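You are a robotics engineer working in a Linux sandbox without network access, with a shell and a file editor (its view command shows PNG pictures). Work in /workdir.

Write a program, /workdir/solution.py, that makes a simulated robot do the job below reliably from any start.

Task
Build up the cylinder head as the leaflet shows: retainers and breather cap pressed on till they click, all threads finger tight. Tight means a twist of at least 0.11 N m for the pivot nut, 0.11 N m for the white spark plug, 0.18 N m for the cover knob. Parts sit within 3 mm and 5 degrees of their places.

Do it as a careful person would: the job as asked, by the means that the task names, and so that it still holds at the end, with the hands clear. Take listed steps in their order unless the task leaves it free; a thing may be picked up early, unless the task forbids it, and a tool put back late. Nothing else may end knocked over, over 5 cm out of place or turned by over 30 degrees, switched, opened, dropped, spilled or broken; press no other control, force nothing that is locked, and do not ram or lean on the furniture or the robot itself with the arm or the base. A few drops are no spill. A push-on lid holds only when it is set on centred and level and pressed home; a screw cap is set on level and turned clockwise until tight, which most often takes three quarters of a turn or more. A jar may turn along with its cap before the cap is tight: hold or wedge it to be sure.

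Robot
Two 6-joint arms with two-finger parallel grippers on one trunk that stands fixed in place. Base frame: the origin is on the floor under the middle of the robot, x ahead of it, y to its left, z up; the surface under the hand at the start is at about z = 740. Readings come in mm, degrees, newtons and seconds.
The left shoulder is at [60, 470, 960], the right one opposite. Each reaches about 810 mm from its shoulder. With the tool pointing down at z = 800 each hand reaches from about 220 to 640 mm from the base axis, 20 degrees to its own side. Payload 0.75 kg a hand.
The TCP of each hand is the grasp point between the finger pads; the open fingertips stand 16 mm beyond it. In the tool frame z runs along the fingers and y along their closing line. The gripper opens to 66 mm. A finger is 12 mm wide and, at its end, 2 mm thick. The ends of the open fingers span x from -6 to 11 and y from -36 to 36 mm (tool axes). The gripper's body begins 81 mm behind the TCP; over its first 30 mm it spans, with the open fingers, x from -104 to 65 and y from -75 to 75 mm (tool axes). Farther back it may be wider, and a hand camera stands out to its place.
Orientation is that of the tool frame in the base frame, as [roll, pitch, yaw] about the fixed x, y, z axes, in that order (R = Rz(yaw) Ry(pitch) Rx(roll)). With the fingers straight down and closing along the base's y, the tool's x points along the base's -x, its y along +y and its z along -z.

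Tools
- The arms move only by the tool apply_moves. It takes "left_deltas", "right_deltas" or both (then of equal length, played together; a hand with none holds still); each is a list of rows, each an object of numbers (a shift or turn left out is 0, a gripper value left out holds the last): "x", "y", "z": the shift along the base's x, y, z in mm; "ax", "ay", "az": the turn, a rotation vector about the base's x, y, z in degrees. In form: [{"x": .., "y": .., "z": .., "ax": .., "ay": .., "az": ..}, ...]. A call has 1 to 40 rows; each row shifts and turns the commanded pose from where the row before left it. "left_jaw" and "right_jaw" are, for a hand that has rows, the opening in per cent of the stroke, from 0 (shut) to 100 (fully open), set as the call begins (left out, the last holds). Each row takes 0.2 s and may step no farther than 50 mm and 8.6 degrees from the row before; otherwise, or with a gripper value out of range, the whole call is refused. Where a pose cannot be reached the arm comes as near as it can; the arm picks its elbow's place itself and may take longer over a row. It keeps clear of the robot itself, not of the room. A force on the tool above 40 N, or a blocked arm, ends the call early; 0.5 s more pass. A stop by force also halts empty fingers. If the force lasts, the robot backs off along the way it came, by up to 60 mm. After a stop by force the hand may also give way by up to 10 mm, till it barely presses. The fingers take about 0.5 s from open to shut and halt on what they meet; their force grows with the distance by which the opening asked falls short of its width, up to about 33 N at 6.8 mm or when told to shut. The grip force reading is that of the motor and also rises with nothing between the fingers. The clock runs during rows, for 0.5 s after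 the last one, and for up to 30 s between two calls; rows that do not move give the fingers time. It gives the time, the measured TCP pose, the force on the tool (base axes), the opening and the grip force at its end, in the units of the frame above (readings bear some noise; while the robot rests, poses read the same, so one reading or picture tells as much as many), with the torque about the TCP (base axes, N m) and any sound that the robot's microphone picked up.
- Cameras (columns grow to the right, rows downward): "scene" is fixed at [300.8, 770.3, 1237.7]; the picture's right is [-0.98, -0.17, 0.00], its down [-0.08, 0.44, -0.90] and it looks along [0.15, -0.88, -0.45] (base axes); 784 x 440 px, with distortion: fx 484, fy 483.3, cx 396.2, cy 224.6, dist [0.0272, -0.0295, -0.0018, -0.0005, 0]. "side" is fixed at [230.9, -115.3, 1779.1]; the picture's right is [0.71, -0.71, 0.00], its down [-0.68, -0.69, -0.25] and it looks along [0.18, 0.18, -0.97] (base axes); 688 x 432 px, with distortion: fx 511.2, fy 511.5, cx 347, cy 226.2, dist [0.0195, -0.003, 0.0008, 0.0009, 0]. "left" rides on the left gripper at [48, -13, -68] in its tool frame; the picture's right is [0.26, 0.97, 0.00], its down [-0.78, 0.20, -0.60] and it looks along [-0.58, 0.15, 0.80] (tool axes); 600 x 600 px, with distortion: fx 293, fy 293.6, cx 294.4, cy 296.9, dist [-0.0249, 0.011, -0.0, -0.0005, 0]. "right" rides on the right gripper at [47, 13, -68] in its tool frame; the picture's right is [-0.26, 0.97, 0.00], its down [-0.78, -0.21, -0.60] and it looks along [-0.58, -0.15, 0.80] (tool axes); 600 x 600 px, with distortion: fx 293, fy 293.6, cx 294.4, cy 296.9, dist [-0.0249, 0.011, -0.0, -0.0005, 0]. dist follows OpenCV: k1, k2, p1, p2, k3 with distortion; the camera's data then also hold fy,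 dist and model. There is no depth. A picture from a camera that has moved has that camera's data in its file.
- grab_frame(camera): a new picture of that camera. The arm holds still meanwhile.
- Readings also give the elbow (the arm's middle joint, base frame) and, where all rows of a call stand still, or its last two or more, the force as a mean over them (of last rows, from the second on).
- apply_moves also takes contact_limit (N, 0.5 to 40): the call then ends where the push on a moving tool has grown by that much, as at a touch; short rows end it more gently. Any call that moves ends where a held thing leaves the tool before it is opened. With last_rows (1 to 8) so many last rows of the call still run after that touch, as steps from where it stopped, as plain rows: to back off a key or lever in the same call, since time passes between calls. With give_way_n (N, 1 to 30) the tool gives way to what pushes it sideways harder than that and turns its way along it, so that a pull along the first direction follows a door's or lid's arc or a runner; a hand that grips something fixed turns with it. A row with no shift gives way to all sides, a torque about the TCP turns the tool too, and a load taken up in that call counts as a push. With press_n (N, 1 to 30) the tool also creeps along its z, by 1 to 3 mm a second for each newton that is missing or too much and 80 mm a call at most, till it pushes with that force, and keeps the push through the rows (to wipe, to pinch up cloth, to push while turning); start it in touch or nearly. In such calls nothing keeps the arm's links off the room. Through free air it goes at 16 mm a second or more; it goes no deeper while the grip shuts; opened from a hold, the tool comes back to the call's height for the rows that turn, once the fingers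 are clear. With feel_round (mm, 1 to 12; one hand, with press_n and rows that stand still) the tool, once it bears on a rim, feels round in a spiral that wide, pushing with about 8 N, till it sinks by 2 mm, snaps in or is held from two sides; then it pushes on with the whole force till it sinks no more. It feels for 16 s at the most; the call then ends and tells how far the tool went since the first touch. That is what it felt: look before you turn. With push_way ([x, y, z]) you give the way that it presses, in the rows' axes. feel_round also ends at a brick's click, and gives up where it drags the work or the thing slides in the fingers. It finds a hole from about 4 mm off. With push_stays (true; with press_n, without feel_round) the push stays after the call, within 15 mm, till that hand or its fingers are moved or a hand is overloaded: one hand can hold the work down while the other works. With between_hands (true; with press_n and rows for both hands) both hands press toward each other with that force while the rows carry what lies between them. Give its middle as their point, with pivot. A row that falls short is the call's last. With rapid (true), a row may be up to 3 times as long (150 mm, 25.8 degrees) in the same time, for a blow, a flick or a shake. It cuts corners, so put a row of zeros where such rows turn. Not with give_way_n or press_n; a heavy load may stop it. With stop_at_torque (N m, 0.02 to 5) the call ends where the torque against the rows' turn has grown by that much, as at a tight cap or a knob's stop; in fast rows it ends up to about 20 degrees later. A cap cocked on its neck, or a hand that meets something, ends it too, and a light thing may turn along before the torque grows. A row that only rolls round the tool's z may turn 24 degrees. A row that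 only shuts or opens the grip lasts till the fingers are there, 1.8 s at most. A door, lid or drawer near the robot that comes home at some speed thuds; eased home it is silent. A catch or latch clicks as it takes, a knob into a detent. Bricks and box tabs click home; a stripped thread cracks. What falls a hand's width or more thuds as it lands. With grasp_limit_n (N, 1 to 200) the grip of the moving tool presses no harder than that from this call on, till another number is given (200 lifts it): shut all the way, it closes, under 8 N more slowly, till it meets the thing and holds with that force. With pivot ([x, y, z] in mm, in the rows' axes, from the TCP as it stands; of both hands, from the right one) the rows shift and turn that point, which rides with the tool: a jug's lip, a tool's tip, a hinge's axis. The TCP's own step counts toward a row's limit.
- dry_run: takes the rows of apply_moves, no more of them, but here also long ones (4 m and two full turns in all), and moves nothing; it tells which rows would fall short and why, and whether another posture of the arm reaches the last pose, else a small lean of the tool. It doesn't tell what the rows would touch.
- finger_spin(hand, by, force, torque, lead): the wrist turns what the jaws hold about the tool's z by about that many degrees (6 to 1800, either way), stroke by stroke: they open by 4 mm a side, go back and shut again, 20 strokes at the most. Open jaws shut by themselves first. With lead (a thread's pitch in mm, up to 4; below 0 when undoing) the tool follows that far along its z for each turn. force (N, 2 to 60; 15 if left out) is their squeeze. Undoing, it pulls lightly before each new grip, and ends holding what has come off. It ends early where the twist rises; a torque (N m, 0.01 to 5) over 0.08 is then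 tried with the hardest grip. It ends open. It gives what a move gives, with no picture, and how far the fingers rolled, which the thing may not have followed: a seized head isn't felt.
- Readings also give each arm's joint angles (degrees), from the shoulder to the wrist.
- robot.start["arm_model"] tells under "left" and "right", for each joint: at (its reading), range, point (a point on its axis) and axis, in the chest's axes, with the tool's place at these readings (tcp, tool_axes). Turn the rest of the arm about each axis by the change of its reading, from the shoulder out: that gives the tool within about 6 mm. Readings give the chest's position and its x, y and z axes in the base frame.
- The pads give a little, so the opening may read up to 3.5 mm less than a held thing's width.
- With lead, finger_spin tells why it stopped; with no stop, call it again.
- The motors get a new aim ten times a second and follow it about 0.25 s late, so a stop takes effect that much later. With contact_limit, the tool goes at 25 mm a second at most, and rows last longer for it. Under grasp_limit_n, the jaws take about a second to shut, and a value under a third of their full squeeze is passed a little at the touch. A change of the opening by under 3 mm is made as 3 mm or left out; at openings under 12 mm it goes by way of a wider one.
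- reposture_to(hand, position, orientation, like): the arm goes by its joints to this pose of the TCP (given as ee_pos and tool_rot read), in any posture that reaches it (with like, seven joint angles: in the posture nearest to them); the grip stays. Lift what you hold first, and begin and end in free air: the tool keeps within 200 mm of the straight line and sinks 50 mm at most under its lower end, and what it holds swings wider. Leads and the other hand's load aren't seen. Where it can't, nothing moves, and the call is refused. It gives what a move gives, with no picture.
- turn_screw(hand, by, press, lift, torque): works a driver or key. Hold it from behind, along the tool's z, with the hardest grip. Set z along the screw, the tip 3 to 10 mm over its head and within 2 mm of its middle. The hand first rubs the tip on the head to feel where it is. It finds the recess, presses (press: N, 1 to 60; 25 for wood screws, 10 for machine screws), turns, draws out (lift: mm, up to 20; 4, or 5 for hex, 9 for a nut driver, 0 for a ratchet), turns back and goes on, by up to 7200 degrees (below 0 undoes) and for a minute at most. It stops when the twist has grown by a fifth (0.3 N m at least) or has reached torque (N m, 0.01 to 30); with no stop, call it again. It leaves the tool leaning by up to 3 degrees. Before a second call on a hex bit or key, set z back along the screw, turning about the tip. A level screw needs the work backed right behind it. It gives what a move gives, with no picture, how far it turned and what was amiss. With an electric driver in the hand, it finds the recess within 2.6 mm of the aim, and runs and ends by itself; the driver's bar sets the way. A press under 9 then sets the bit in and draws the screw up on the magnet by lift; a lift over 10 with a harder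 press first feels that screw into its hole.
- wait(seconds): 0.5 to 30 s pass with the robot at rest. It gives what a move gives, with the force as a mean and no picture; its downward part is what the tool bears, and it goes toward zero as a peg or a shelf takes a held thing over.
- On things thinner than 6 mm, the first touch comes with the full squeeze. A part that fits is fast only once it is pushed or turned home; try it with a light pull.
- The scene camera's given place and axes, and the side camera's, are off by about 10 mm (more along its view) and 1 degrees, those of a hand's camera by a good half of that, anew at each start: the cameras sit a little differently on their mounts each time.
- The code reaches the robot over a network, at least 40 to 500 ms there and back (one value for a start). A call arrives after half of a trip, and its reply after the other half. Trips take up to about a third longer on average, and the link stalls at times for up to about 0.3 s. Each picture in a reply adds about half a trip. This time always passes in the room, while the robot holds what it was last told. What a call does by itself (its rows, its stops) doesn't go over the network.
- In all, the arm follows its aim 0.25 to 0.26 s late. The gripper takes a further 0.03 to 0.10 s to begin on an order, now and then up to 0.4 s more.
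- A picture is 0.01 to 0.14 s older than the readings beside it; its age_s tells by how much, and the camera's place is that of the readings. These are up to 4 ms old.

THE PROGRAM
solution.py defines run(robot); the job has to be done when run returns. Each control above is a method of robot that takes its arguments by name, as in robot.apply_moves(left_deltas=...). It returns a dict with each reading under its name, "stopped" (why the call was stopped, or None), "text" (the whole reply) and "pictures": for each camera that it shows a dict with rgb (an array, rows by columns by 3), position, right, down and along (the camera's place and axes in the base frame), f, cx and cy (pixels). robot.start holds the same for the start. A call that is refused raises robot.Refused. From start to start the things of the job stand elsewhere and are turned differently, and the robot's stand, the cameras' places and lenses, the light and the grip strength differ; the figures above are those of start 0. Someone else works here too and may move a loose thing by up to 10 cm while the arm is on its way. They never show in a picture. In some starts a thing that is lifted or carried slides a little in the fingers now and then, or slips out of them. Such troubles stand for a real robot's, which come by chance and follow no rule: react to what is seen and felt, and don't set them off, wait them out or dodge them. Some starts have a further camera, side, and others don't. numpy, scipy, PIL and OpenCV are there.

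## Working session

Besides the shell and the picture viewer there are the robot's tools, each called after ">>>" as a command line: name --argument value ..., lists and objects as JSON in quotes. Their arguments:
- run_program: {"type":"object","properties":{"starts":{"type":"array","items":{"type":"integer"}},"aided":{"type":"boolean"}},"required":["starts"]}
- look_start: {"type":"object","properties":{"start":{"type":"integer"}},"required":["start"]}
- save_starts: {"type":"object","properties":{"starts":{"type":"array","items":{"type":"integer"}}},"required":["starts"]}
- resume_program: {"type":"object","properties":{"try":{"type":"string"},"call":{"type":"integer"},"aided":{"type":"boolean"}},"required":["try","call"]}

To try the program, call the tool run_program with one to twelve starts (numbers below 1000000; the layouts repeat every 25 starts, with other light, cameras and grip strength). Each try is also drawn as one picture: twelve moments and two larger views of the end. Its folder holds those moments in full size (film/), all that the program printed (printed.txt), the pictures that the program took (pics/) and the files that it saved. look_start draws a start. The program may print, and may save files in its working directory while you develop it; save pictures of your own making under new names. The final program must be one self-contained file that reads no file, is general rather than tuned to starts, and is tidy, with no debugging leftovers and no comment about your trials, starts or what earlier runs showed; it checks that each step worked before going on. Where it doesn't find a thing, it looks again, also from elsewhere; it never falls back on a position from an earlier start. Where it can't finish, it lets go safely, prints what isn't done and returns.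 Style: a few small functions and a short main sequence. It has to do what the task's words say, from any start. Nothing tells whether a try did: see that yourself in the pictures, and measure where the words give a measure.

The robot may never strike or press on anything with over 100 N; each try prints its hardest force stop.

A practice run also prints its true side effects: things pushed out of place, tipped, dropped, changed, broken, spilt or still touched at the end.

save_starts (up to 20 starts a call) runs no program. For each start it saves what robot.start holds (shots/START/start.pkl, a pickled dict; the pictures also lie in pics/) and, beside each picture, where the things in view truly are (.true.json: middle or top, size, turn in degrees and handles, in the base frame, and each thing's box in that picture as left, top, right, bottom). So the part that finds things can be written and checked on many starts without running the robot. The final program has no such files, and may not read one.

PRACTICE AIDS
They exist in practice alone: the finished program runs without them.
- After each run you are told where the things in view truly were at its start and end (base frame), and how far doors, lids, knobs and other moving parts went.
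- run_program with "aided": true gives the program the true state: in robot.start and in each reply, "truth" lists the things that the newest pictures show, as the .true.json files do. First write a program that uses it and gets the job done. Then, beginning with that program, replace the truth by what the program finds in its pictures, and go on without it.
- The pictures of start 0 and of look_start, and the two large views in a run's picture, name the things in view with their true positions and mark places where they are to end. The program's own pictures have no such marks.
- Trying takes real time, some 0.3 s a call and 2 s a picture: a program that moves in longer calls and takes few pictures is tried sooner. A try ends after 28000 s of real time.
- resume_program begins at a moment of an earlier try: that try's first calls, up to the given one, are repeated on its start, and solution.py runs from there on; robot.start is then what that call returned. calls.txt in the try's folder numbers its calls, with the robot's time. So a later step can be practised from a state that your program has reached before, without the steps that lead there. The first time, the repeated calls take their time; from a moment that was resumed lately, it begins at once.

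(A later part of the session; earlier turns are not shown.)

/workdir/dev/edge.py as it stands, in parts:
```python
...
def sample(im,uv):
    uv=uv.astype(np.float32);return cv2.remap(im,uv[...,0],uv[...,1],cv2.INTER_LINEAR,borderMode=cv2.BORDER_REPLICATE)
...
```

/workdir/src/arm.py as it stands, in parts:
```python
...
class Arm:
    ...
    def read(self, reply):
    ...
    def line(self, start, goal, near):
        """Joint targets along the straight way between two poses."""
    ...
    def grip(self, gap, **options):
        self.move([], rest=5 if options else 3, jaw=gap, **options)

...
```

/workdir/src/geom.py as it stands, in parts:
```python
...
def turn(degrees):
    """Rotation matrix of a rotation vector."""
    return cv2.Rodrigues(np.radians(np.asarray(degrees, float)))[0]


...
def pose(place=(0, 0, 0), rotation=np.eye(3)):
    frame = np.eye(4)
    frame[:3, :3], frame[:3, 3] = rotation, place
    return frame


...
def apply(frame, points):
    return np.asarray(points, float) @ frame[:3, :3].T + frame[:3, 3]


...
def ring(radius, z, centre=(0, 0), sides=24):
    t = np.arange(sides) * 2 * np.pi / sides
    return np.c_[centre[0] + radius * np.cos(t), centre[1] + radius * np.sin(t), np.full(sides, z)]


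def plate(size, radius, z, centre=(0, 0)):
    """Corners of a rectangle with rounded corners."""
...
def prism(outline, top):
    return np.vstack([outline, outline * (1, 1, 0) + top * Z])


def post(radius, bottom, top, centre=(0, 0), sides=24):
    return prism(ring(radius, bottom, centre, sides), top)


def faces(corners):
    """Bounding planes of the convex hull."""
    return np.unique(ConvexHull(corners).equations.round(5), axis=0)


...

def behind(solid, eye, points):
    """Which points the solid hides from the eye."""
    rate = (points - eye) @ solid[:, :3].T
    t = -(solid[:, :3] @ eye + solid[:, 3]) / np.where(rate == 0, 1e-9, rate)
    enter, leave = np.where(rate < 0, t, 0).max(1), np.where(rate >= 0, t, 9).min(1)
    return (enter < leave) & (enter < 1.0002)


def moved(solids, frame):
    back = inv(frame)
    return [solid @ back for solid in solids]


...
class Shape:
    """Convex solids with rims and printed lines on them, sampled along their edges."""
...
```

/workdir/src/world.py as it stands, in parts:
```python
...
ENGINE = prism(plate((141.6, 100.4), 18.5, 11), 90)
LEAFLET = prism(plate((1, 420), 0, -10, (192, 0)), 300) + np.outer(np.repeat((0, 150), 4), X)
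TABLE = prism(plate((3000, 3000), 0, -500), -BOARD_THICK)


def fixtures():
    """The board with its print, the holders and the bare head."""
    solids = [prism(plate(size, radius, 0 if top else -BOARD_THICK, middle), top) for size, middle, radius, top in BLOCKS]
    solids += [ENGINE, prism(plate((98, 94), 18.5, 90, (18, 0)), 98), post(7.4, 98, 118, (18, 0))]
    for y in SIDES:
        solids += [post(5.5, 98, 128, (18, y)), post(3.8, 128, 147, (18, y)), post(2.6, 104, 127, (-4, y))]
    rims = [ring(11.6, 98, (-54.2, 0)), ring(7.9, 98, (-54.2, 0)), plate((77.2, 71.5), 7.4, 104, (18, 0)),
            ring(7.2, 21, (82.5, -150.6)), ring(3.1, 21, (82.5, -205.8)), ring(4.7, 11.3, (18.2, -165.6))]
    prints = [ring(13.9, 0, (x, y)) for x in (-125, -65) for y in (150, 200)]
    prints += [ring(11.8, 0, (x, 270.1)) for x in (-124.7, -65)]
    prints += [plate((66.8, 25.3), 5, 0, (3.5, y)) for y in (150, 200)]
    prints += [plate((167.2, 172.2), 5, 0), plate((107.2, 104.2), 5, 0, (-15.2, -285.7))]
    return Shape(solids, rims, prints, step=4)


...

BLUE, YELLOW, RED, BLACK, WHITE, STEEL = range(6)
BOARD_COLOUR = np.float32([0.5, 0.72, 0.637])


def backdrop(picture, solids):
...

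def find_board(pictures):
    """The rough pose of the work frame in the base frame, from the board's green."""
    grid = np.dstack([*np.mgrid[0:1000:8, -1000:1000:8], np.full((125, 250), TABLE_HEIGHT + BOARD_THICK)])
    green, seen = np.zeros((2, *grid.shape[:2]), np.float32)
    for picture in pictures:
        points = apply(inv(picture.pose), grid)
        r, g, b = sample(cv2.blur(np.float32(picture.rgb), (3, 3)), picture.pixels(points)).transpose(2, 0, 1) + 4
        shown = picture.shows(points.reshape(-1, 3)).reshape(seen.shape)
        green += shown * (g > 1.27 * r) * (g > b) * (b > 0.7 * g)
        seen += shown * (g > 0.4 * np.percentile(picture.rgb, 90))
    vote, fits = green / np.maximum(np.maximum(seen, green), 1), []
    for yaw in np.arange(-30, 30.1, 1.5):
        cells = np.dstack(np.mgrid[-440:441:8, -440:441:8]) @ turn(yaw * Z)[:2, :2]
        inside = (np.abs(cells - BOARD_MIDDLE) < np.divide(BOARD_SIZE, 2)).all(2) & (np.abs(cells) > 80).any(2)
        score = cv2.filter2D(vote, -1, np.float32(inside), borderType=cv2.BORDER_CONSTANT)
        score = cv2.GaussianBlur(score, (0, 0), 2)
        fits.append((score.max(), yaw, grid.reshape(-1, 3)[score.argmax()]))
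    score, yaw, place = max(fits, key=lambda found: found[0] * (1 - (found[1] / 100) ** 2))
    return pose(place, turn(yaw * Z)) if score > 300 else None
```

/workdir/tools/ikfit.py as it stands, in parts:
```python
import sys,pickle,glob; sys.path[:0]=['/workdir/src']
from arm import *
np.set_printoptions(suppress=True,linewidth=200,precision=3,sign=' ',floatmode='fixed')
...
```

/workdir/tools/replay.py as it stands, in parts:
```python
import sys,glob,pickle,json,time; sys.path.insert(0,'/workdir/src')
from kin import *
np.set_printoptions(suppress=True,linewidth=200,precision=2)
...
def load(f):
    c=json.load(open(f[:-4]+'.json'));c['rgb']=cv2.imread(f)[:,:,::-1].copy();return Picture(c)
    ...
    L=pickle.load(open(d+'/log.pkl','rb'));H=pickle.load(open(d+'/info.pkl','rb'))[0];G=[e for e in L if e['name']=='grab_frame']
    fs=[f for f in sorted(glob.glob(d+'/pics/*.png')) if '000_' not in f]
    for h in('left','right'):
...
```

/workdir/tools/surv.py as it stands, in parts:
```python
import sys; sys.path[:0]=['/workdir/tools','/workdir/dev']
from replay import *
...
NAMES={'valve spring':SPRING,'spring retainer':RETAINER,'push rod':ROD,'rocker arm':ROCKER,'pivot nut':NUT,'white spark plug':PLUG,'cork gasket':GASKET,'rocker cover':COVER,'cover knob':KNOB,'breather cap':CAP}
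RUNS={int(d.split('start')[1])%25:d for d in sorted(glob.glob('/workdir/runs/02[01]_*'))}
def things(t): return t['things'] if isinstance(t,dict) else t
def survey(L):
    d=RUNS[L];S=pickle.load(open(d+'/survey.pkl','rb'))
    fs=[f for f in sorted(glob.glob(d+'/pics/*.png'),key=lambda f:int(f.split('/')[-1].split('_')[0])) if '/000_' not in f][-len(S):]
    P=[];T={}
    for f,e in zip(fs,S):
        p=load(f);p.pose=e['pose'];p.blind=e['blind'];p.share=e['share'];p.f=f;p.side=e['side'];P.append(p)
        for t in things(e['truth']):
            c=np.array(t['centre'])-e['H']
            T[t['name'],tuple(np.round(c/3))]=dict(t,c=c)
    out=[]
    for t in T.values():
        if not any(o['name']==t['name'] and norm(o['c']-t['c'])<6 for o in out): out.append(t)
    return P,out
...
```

View /workdir/v/a.png

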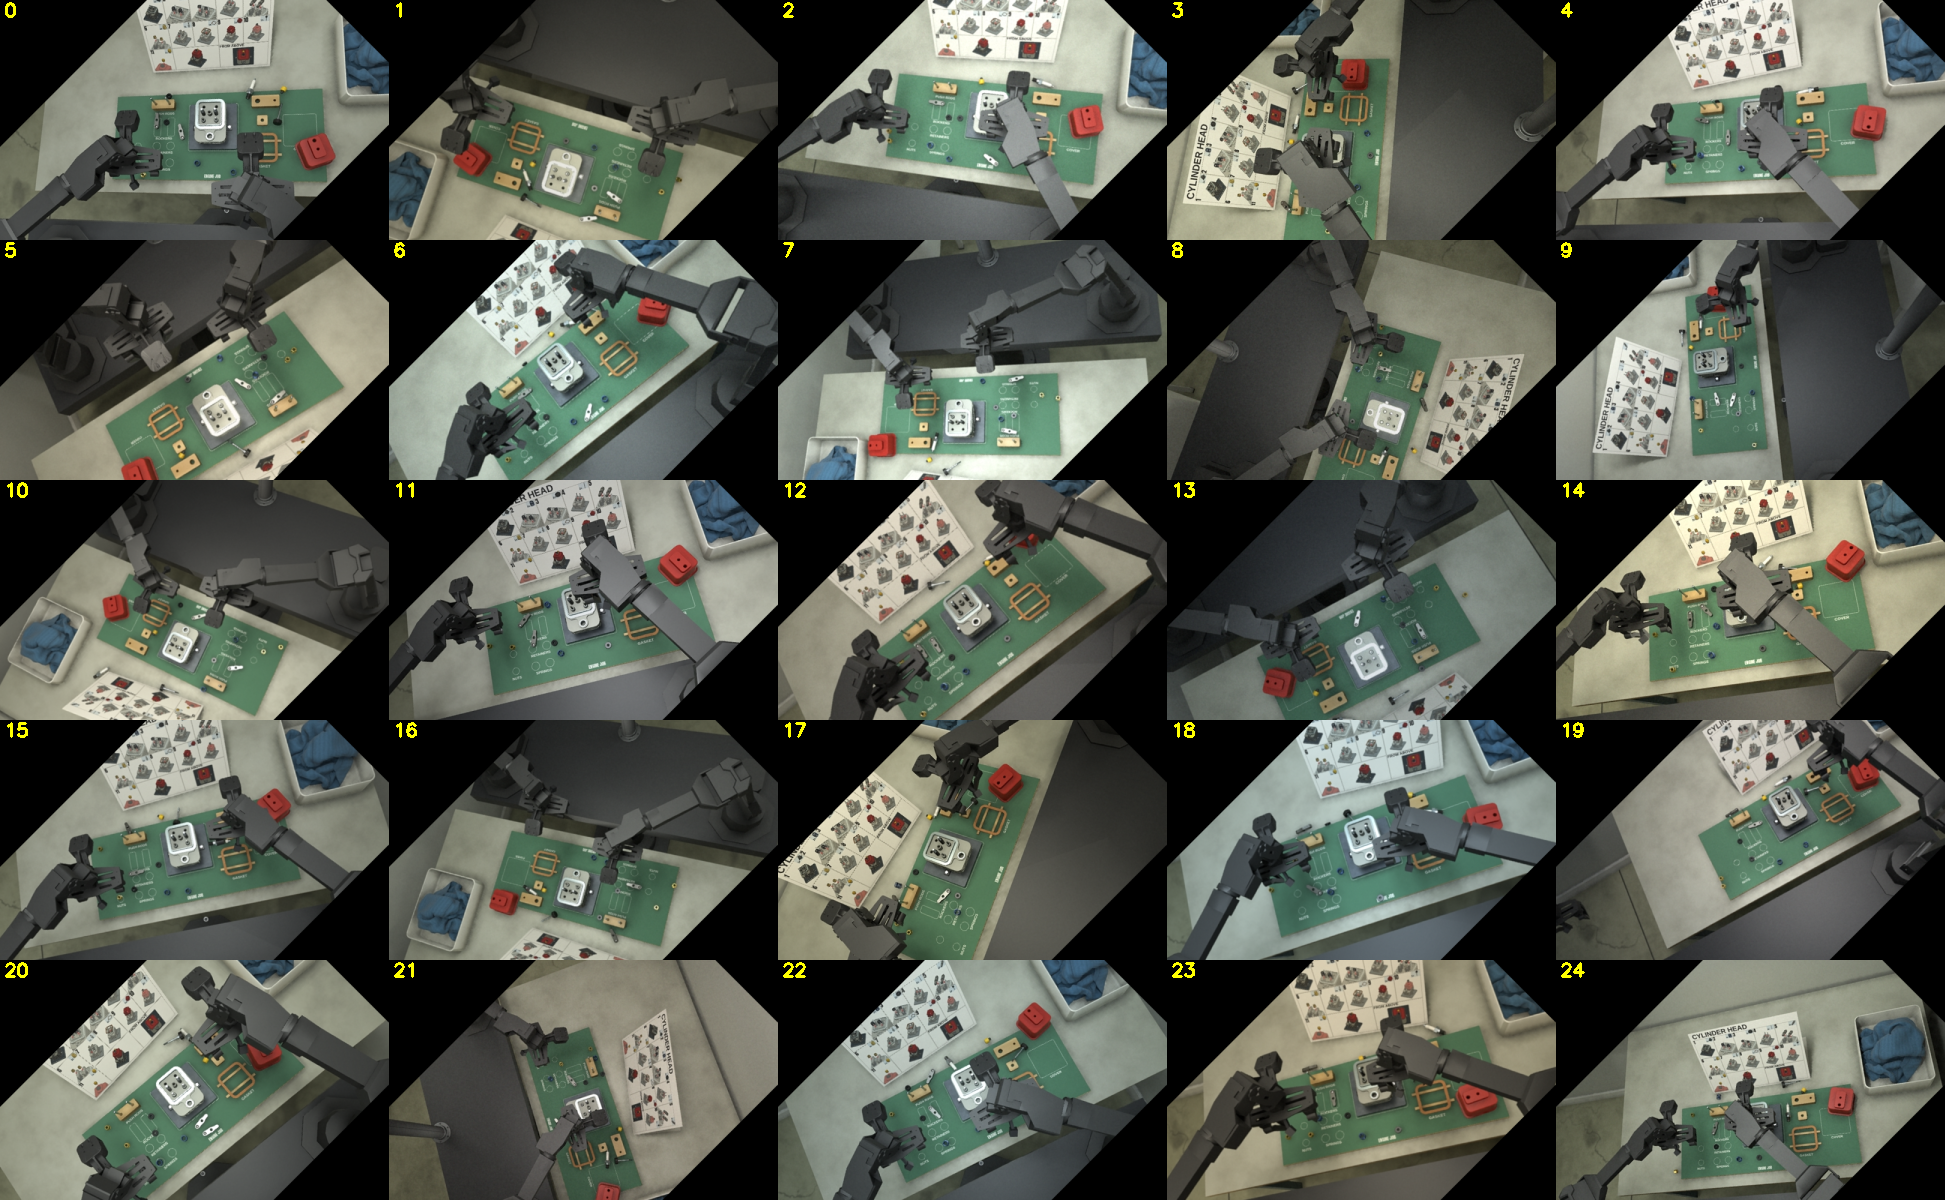

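```bash
cd /workdir; python3 - <<'EOF'
import sys; sys.path[:0]=['/workdir/tools']
from surv import *
ims=[]
for L,k in((10,7),(18,4)):
    P,T=survey(L);t=[t for t in T if 'leaflet' in t['name']][0];print(t)
    R=turn((t['yaw']+90)*Z);o=np.r_[t['c'][:2],-10]-R@(92*X,)[0];u=-R@Y;v=R@(.5,0,.866)
    a,b=np.meshgrid(np.arange(-250,250,.5),np.arange(340,-20,-.5));pic=P[k]
    im=sample(pic.rgb[:,:,::-1].copy(),pic.pixels(apply(inv(pic.pose),o+a[...,None]*u+b[...,None]*v)))
    for x in range(-250,250,50): cv2.line(im,(2*x+500,0),(2*x+500,720),(0,0,255) if x==0 else (255,0,0),1);cv2.putText(im,str(x),(2*x+502,12),0,.4,(0,255,255))
    for y in range(0,340,50): cv2.line(im,(0,680-2*y),(1200,680-2*y),(255,0,0),1);cv2.putText(im,str(y),(2,678-2*y),0,.4,(0,255,255))
    ims.append(im)
cv2.imwrite('v/a.png',np.hstack(ims))
for L in sorted(RUNS):
    P,T=survey(L);t=[t for t in T if 'leaflet' in t['name']][0];print(L,t['c'][:2],t['yaw']+90,end='; ')
EOF
```

```text
Traceback (most recent call last):
  File "<stdin>", line 5, in <module>
IndexError: list index out of range
```

View /workdir/v/a.png

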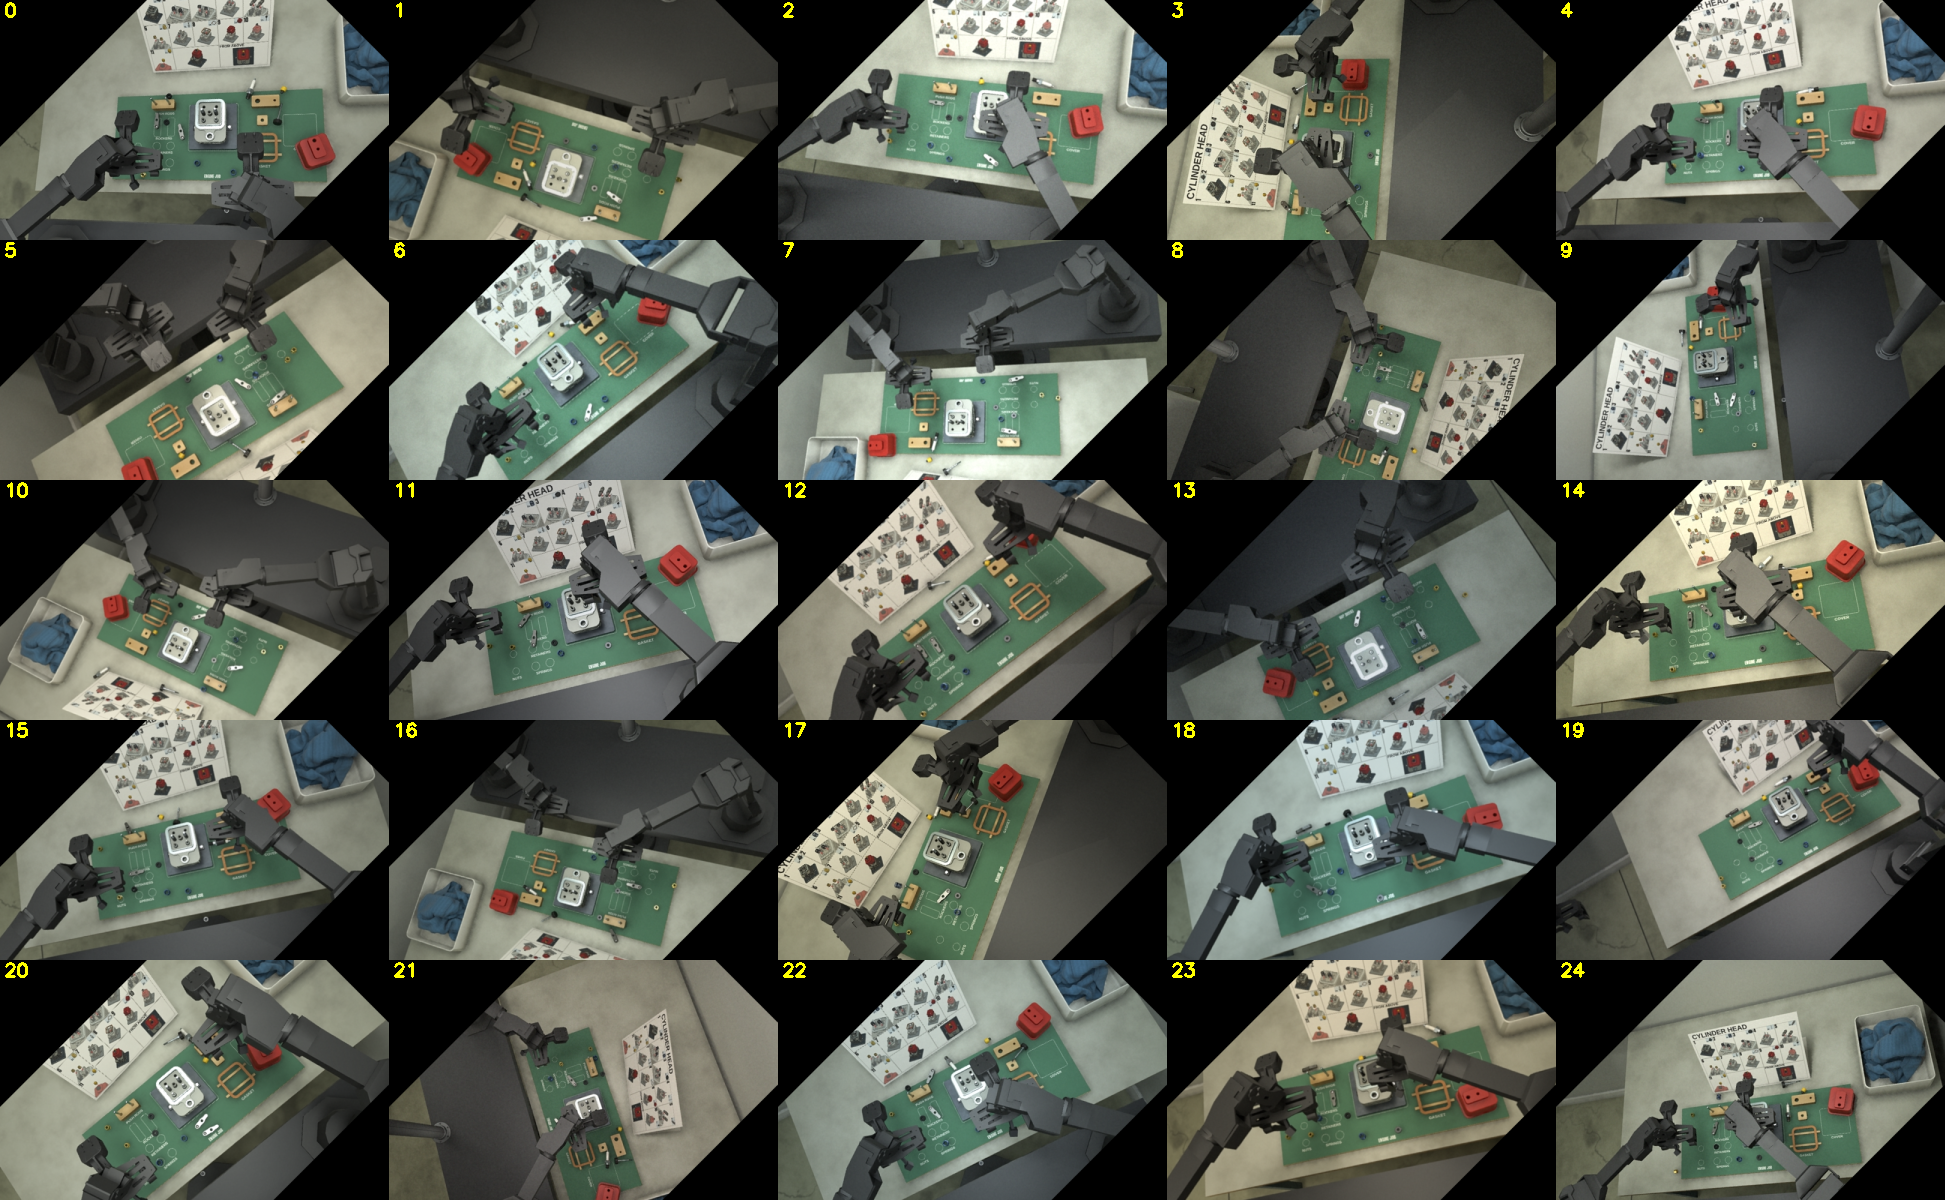

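```bash
cd /workdir; cat >> tools/surv.py <<'EOF'
def start_truth(L):
    out={}
    for f in glob.glob(f'/workdir/shots/{L}/pics/*.true.json'):
        for t in things(json.load(open(f))): out[t['name'],tuple(np.round(t['centre']))]=t
    H=np.r_[[t for t in out.values() if 'head' in t['name']][0]['centre'][:2],750]
    return [dict(t,c=np.array(t['centre'])-H) for t in out.values()],H
EOF
python3 - <<'EOF'
import sys; sys.path[:0]=['/workdir/tools']
from surv import *
for L in range(25):
    T,H=start_truth(L);print(L,[(t['c'][:2],t['yaw']+90) for t in T if 'leaflet' in t['name']],end='; ')
print(set(t['name'] for L in range(25) for t in start_truth(L)[0]))
ims=[]
for L,k in((18,7),(18,4)):
    P,T=survey(L);t=[t for t in T if 'leaflet' in t['name']][0]
    R=turn((t['yaw']+90)*Z);o=np.r_[t['c'][:2],-10]-R@(92*X);u=-R@Y;v=R@(.5,0,.866)
    a,b=np.meshgrid(np.arange(-250,250,.5),np.arange(340,-20,-.5));pic=P[k]
    im=sample(pic.rgb[:,:,::-1].copy(),pic.pixels(apply(inv(pic.pose),o+a[...,None]*u+b[...,None]*v)))
    for x in range(-250,250,50): cv2.line(im,(2*x+500,0),(2*x+500,720),(0,0,255) if x==0 else (255,0,0),1);cv2.putText(im,str(x),(2*x+502,12),0,.4,(0,255,255))
    for y in range(0,340,50): cv2.line(im,(0,680-2*y),(1200,680-2*y),(255,0,0),1);cv2.putText(im,str(y),(2,678-2*y),0,.4,(0,255,255))
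    ims.append(im)
cv2.imwrite('v/b.png',cv2.resize(np.hstack(ims),None,fx=.8,fy=.8,interpolation=cv2.INTER_AREA))
EOF
```

```text
0 []; 1 []; 2 []; 3 []; 4 []; 5 []; 6 []; 7 []; 8 []; 9 []; 10 []; 11 []; 12 []; 13 []; 14 []; 15 []; 16 []; 17 []; 18 []; 19 []; 20 []; 21 []; 22 []; 23 []; 24 []; {'breather cap', 'rocker arm', 'push rod', 'cylinder head', 'valve spring', 'spring retainer', 'white spark plug', 'cover knob', 'pivot nut', 'cork gasket', 'rocker cover'}
```

View /workdir/v/b.png

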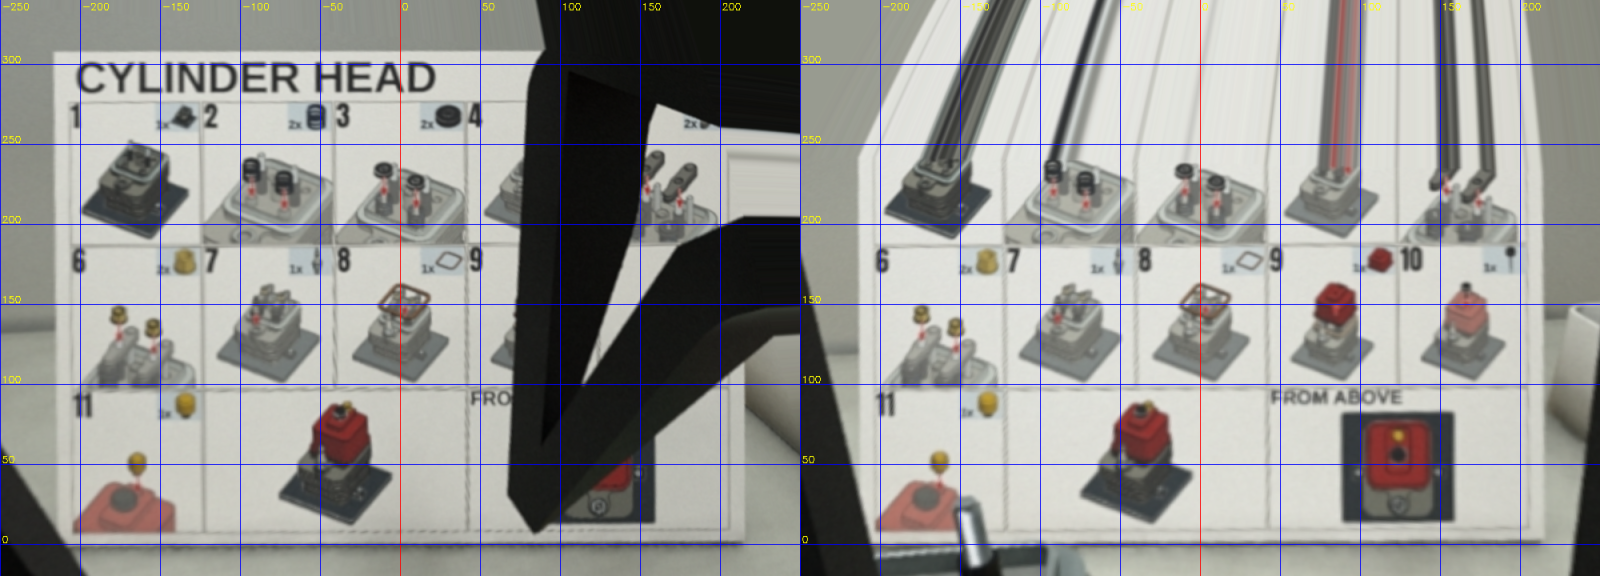

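```bash
cd /workdir; python3 - <<'EOF'
import re
s=open('src/geom.py').read()
old=s[s.index('def behind('):s.index('def moved(')]
new='''def entry(solid, eye, rays):
    """After how many of its lengths each ray enters the solid."""
    rate = rays @ solid[:, :3].T
    t = -(solid[:, :3] @ eye + solid[:, 3]) / np.where(rate == 0, 1e-9, rate)
    enter, leave = np.where(rate < 0, t, 0).max(1), np.where(rate >= 0, t, np.inf).min(1)
    return np.where(enter < leave, enter, np.inf)


def behind(solid, eye, points):
    """Which points the solid hides from the eye."""
    return entry(solid, eye, points - eye) < 1.0002


'''
s=s.replace(old,new);open('src/geom.py','w').write(s)
s=open('src/world.py').read()
old=s[s.index('BLUE, YELLOW, RED'):s.index('def find_board')]
s=s.replace(old,'')
s=s.replace('''LEAFLET = prism(plate((1, 420), 0, -10, (192, 0)), 300) + np.outer(np.repeat((0, 150), 4), X)
''','')
s=s.replace('''def fixtures():''','''BLUE, YELLOW, RED, BLACK, WHITE, STEEL = range(6)


def fixtures():''')
open('src/world.py','w').write(s)
s=open('src/parts.py').read()
s=s.replace('from arm import *','from kin import *')
s=s.replace("self.fixtures, self.leaflet = fixtures(), faces(LEAFLET)","self.fixtures, self.around = fixtures(), [faces(TABLE), faces(apply(pose((165, 0, 0)), prism(LEAFLET[:4]*(1,1.5,1), 0)[:0].tolist() or LEAFLET*(1,1.5,1)))]")
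open('src/parts.py','w').write(s)
EOF
cat > src/parts.py <<'EOF'
from kin import *

# ---------------------------------------------------------------- the parts
# A part's frame has its origin in the middle of its underside.


class Kind:
    """`turns`: how often in a full turn it looks the same. `grips`: (middle, bearing, width) of each grip."""

    def __init__(self, name, pieces, grips, rims=(), turns=24, step=1.0, weight=None):
        self.name, self.grips, self.turns = name, grips, turns
        solids = [corners for corners, _ in pieces]
        self.shape = Shape(solids, rims, step=step)
        low, high = self.shape.corners.min(0), self.shape.corners.max(0)
        self.middle, self.size = (low + high) / 2, norm(high - low)
        self.sketch = Shape(solids, rims, step=self.size / 18)
        self.tints = np.array([tint for _, tint in pieces])
        self.weight = self.middle if weight is None else weight * Z


def hexagon(across, bottom, top):
    return post(across / 3 ** 0.5, bottom, top, sides=6)


def lathe(*profile):
    return np.vstack([ring(radius, z) for radius, z in profile])


def band(outer, inner, top):
    """A flat loop as convex pieces."""
    pairs = zip(outer, inner, np.roll(outer, 1, 0), np.roll(inner, 1, 0))
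    return [prism(np.array(corners), top) for corners in pairs]


SPRING = Kind("valve spring", [(post(9.8, 0, 22), BLUE)], [((0, 0, 16), 0, 19.5)], [ring(7.3, 22)])
RETAINER = Kind("spring retainer", [(post(10.2, 0, 7), BLACK)], [((0, 0, 6.3), 0, 20.4)], [ring(4.2, 7)])
ROD = Kind("push rod", [(lathe((1, 0), (2.6, 0.8), (3.5, 2.5), (3.5, 91.5), (2.6, 93.2), (1, 94)), STEEL)], [((0, 0, 85), 0, 7)])
ROCKER = Kind("rocker arm", [(prism(np.vstack([ring(7.7, 0, (24, 0)), ring(8.7, 0), ring(5.5, 0, (-22, 0))]), 10), STEEL),
                             (post(5, 10, 12.5, (24, 0)), STEEL)],
              [((9, 0, 6.5), heading, 16.6) for heading in (0, 180)], [ring(4.5, 10)], turns=1)
NUT = Kind("pivot nut", [(hexagon(13, 1.5, 13), YELLOW), (post(8, 0, 1.5), YELLOW)], [((0, 0, 8.5), 0, 13)], [ring(4.5, 13)], turns=6)
PLUG = Kind("spark plug", [(post(6, 0, 16), STEEL), (post(9.5, 16, 24), STEEL), (hexagon(21, 24, 34), STEEL),
                           (post(6.2, 34, 70), WHITE), (post(2.5, 70, 77), STEEL)], [((0, 0, 46), 0, 12.4)], turns=6)
GASKET = Kind("gasket", [(piece, YELLOW) for piece in band(plate((98, 94), 18, 0), plate((80, 76), 9, 0), 4)],
              [((x, y, 6.3), heading, 9) for x in range(-28, 29, 14) for y in (-42.5, 42.5) for heading in (0, 180)], turns=2, step=2)
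COVER = Kind("rocker cover", [(prism(plate((98, 94), 18, 0), 4), RED), (prism(plate((82, 78), 11, 4), 52), RED),
                              (prism(plate((67, 35), 8, 52, (7, 0)), 65), RED)],
             [((0, 0, 60), heading, 35) for heading in (0, 180)], [ring(3.5, 65), ring(4.7, 65, (28, 0))], turns=1, step=2)
KNOB = Kind("cover knob", [(post(3, 0, 56), STEEL), (post(6.5, 56, 62), BLACK), (post(13.3, 62, 76), BLACK)], [((0, 0, 69), 0, 26)])
CAP = Kind("breather cap", [(post(4.4, 0, 9), BLACK), (post(9, 9, 24), YELLOW)], [((0, 0, 17), 0, 18)])
EOF
python3 - <<'EOF'
import sys; sys.path[:0]=['/workdir/tools']
import glob,pickle,numpy as np,cv2,json
sys.path.insert(0,'/workdir/src')
from parts import *
from replay import load
# best close crops of each kind from the survey set
RUNS={int(d.split('start')[1])%25:d for d in sorted(glob.glob('/workdir/runs/02[01]_*'))}
C={}
for L,d in RUNS.items():
    S=pickle.load(open(d+'/survey.pkl','rb'));fs=[f for f in sorted(glob.glob(d+'/pics/*.png'),key=lambda f:int(f.split('/')[-1].split('_')[0])) if '/000_' not in f][-len(S):]
    for f,e in zip(fs,S):
        p=None
        for t in (e['truth']['things'] if isinstance(e['truth'],dict) else e['truth']):
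            c=apply(inv(e['pose']),np.array(t['centre'])-e['H'])
            if c[2]>20 and abs(c[0]/c[2])<.8 and -.85<c[1]/c[2]<-.15: C.setdefault(t['name'],[]).append((c[2],f,c,L,t['tilt']))
rows=[]
for n,r in(('white spark plug',48),('cover knob',48),('breather cap',20),('rocker arm',38),('spring retainer',18),('pivot nut',16)):
    ims=[];seen=set()
    for z,f,c,L,tilt in sorted(C[n],key=lambda e:e[0]-(60*(e[4]>30) if n in('rocker arm','spring retainer','pivot nut') else 0)):
        if L in seen: continue
        seen.add(L);p=load(f);uv=p.pixels(c);s=r*293/z
        M=np.array([[-110/s,0,110+uv[0]*110/s],[0,-110/s,110+uv[1]*110/s]]);im=cv2.warpAffine(p.rgb[:,:,::-1].copy(),M,(220,220),flags=cv2.INTER_CUBIC);im=np.uint8(255*(im/255.)**.7)
        cv2.putText(im,f'L{L} {tilt}',(3,14),0,.5,(0,255,255));ims.append(im)
        if len(ims)==7: break
    rows.append(np.hstack(ims))
cv2.imwrite('/workdir/v/b.png',np.vstack(rows))
EOF
```

```text
(no output)
```

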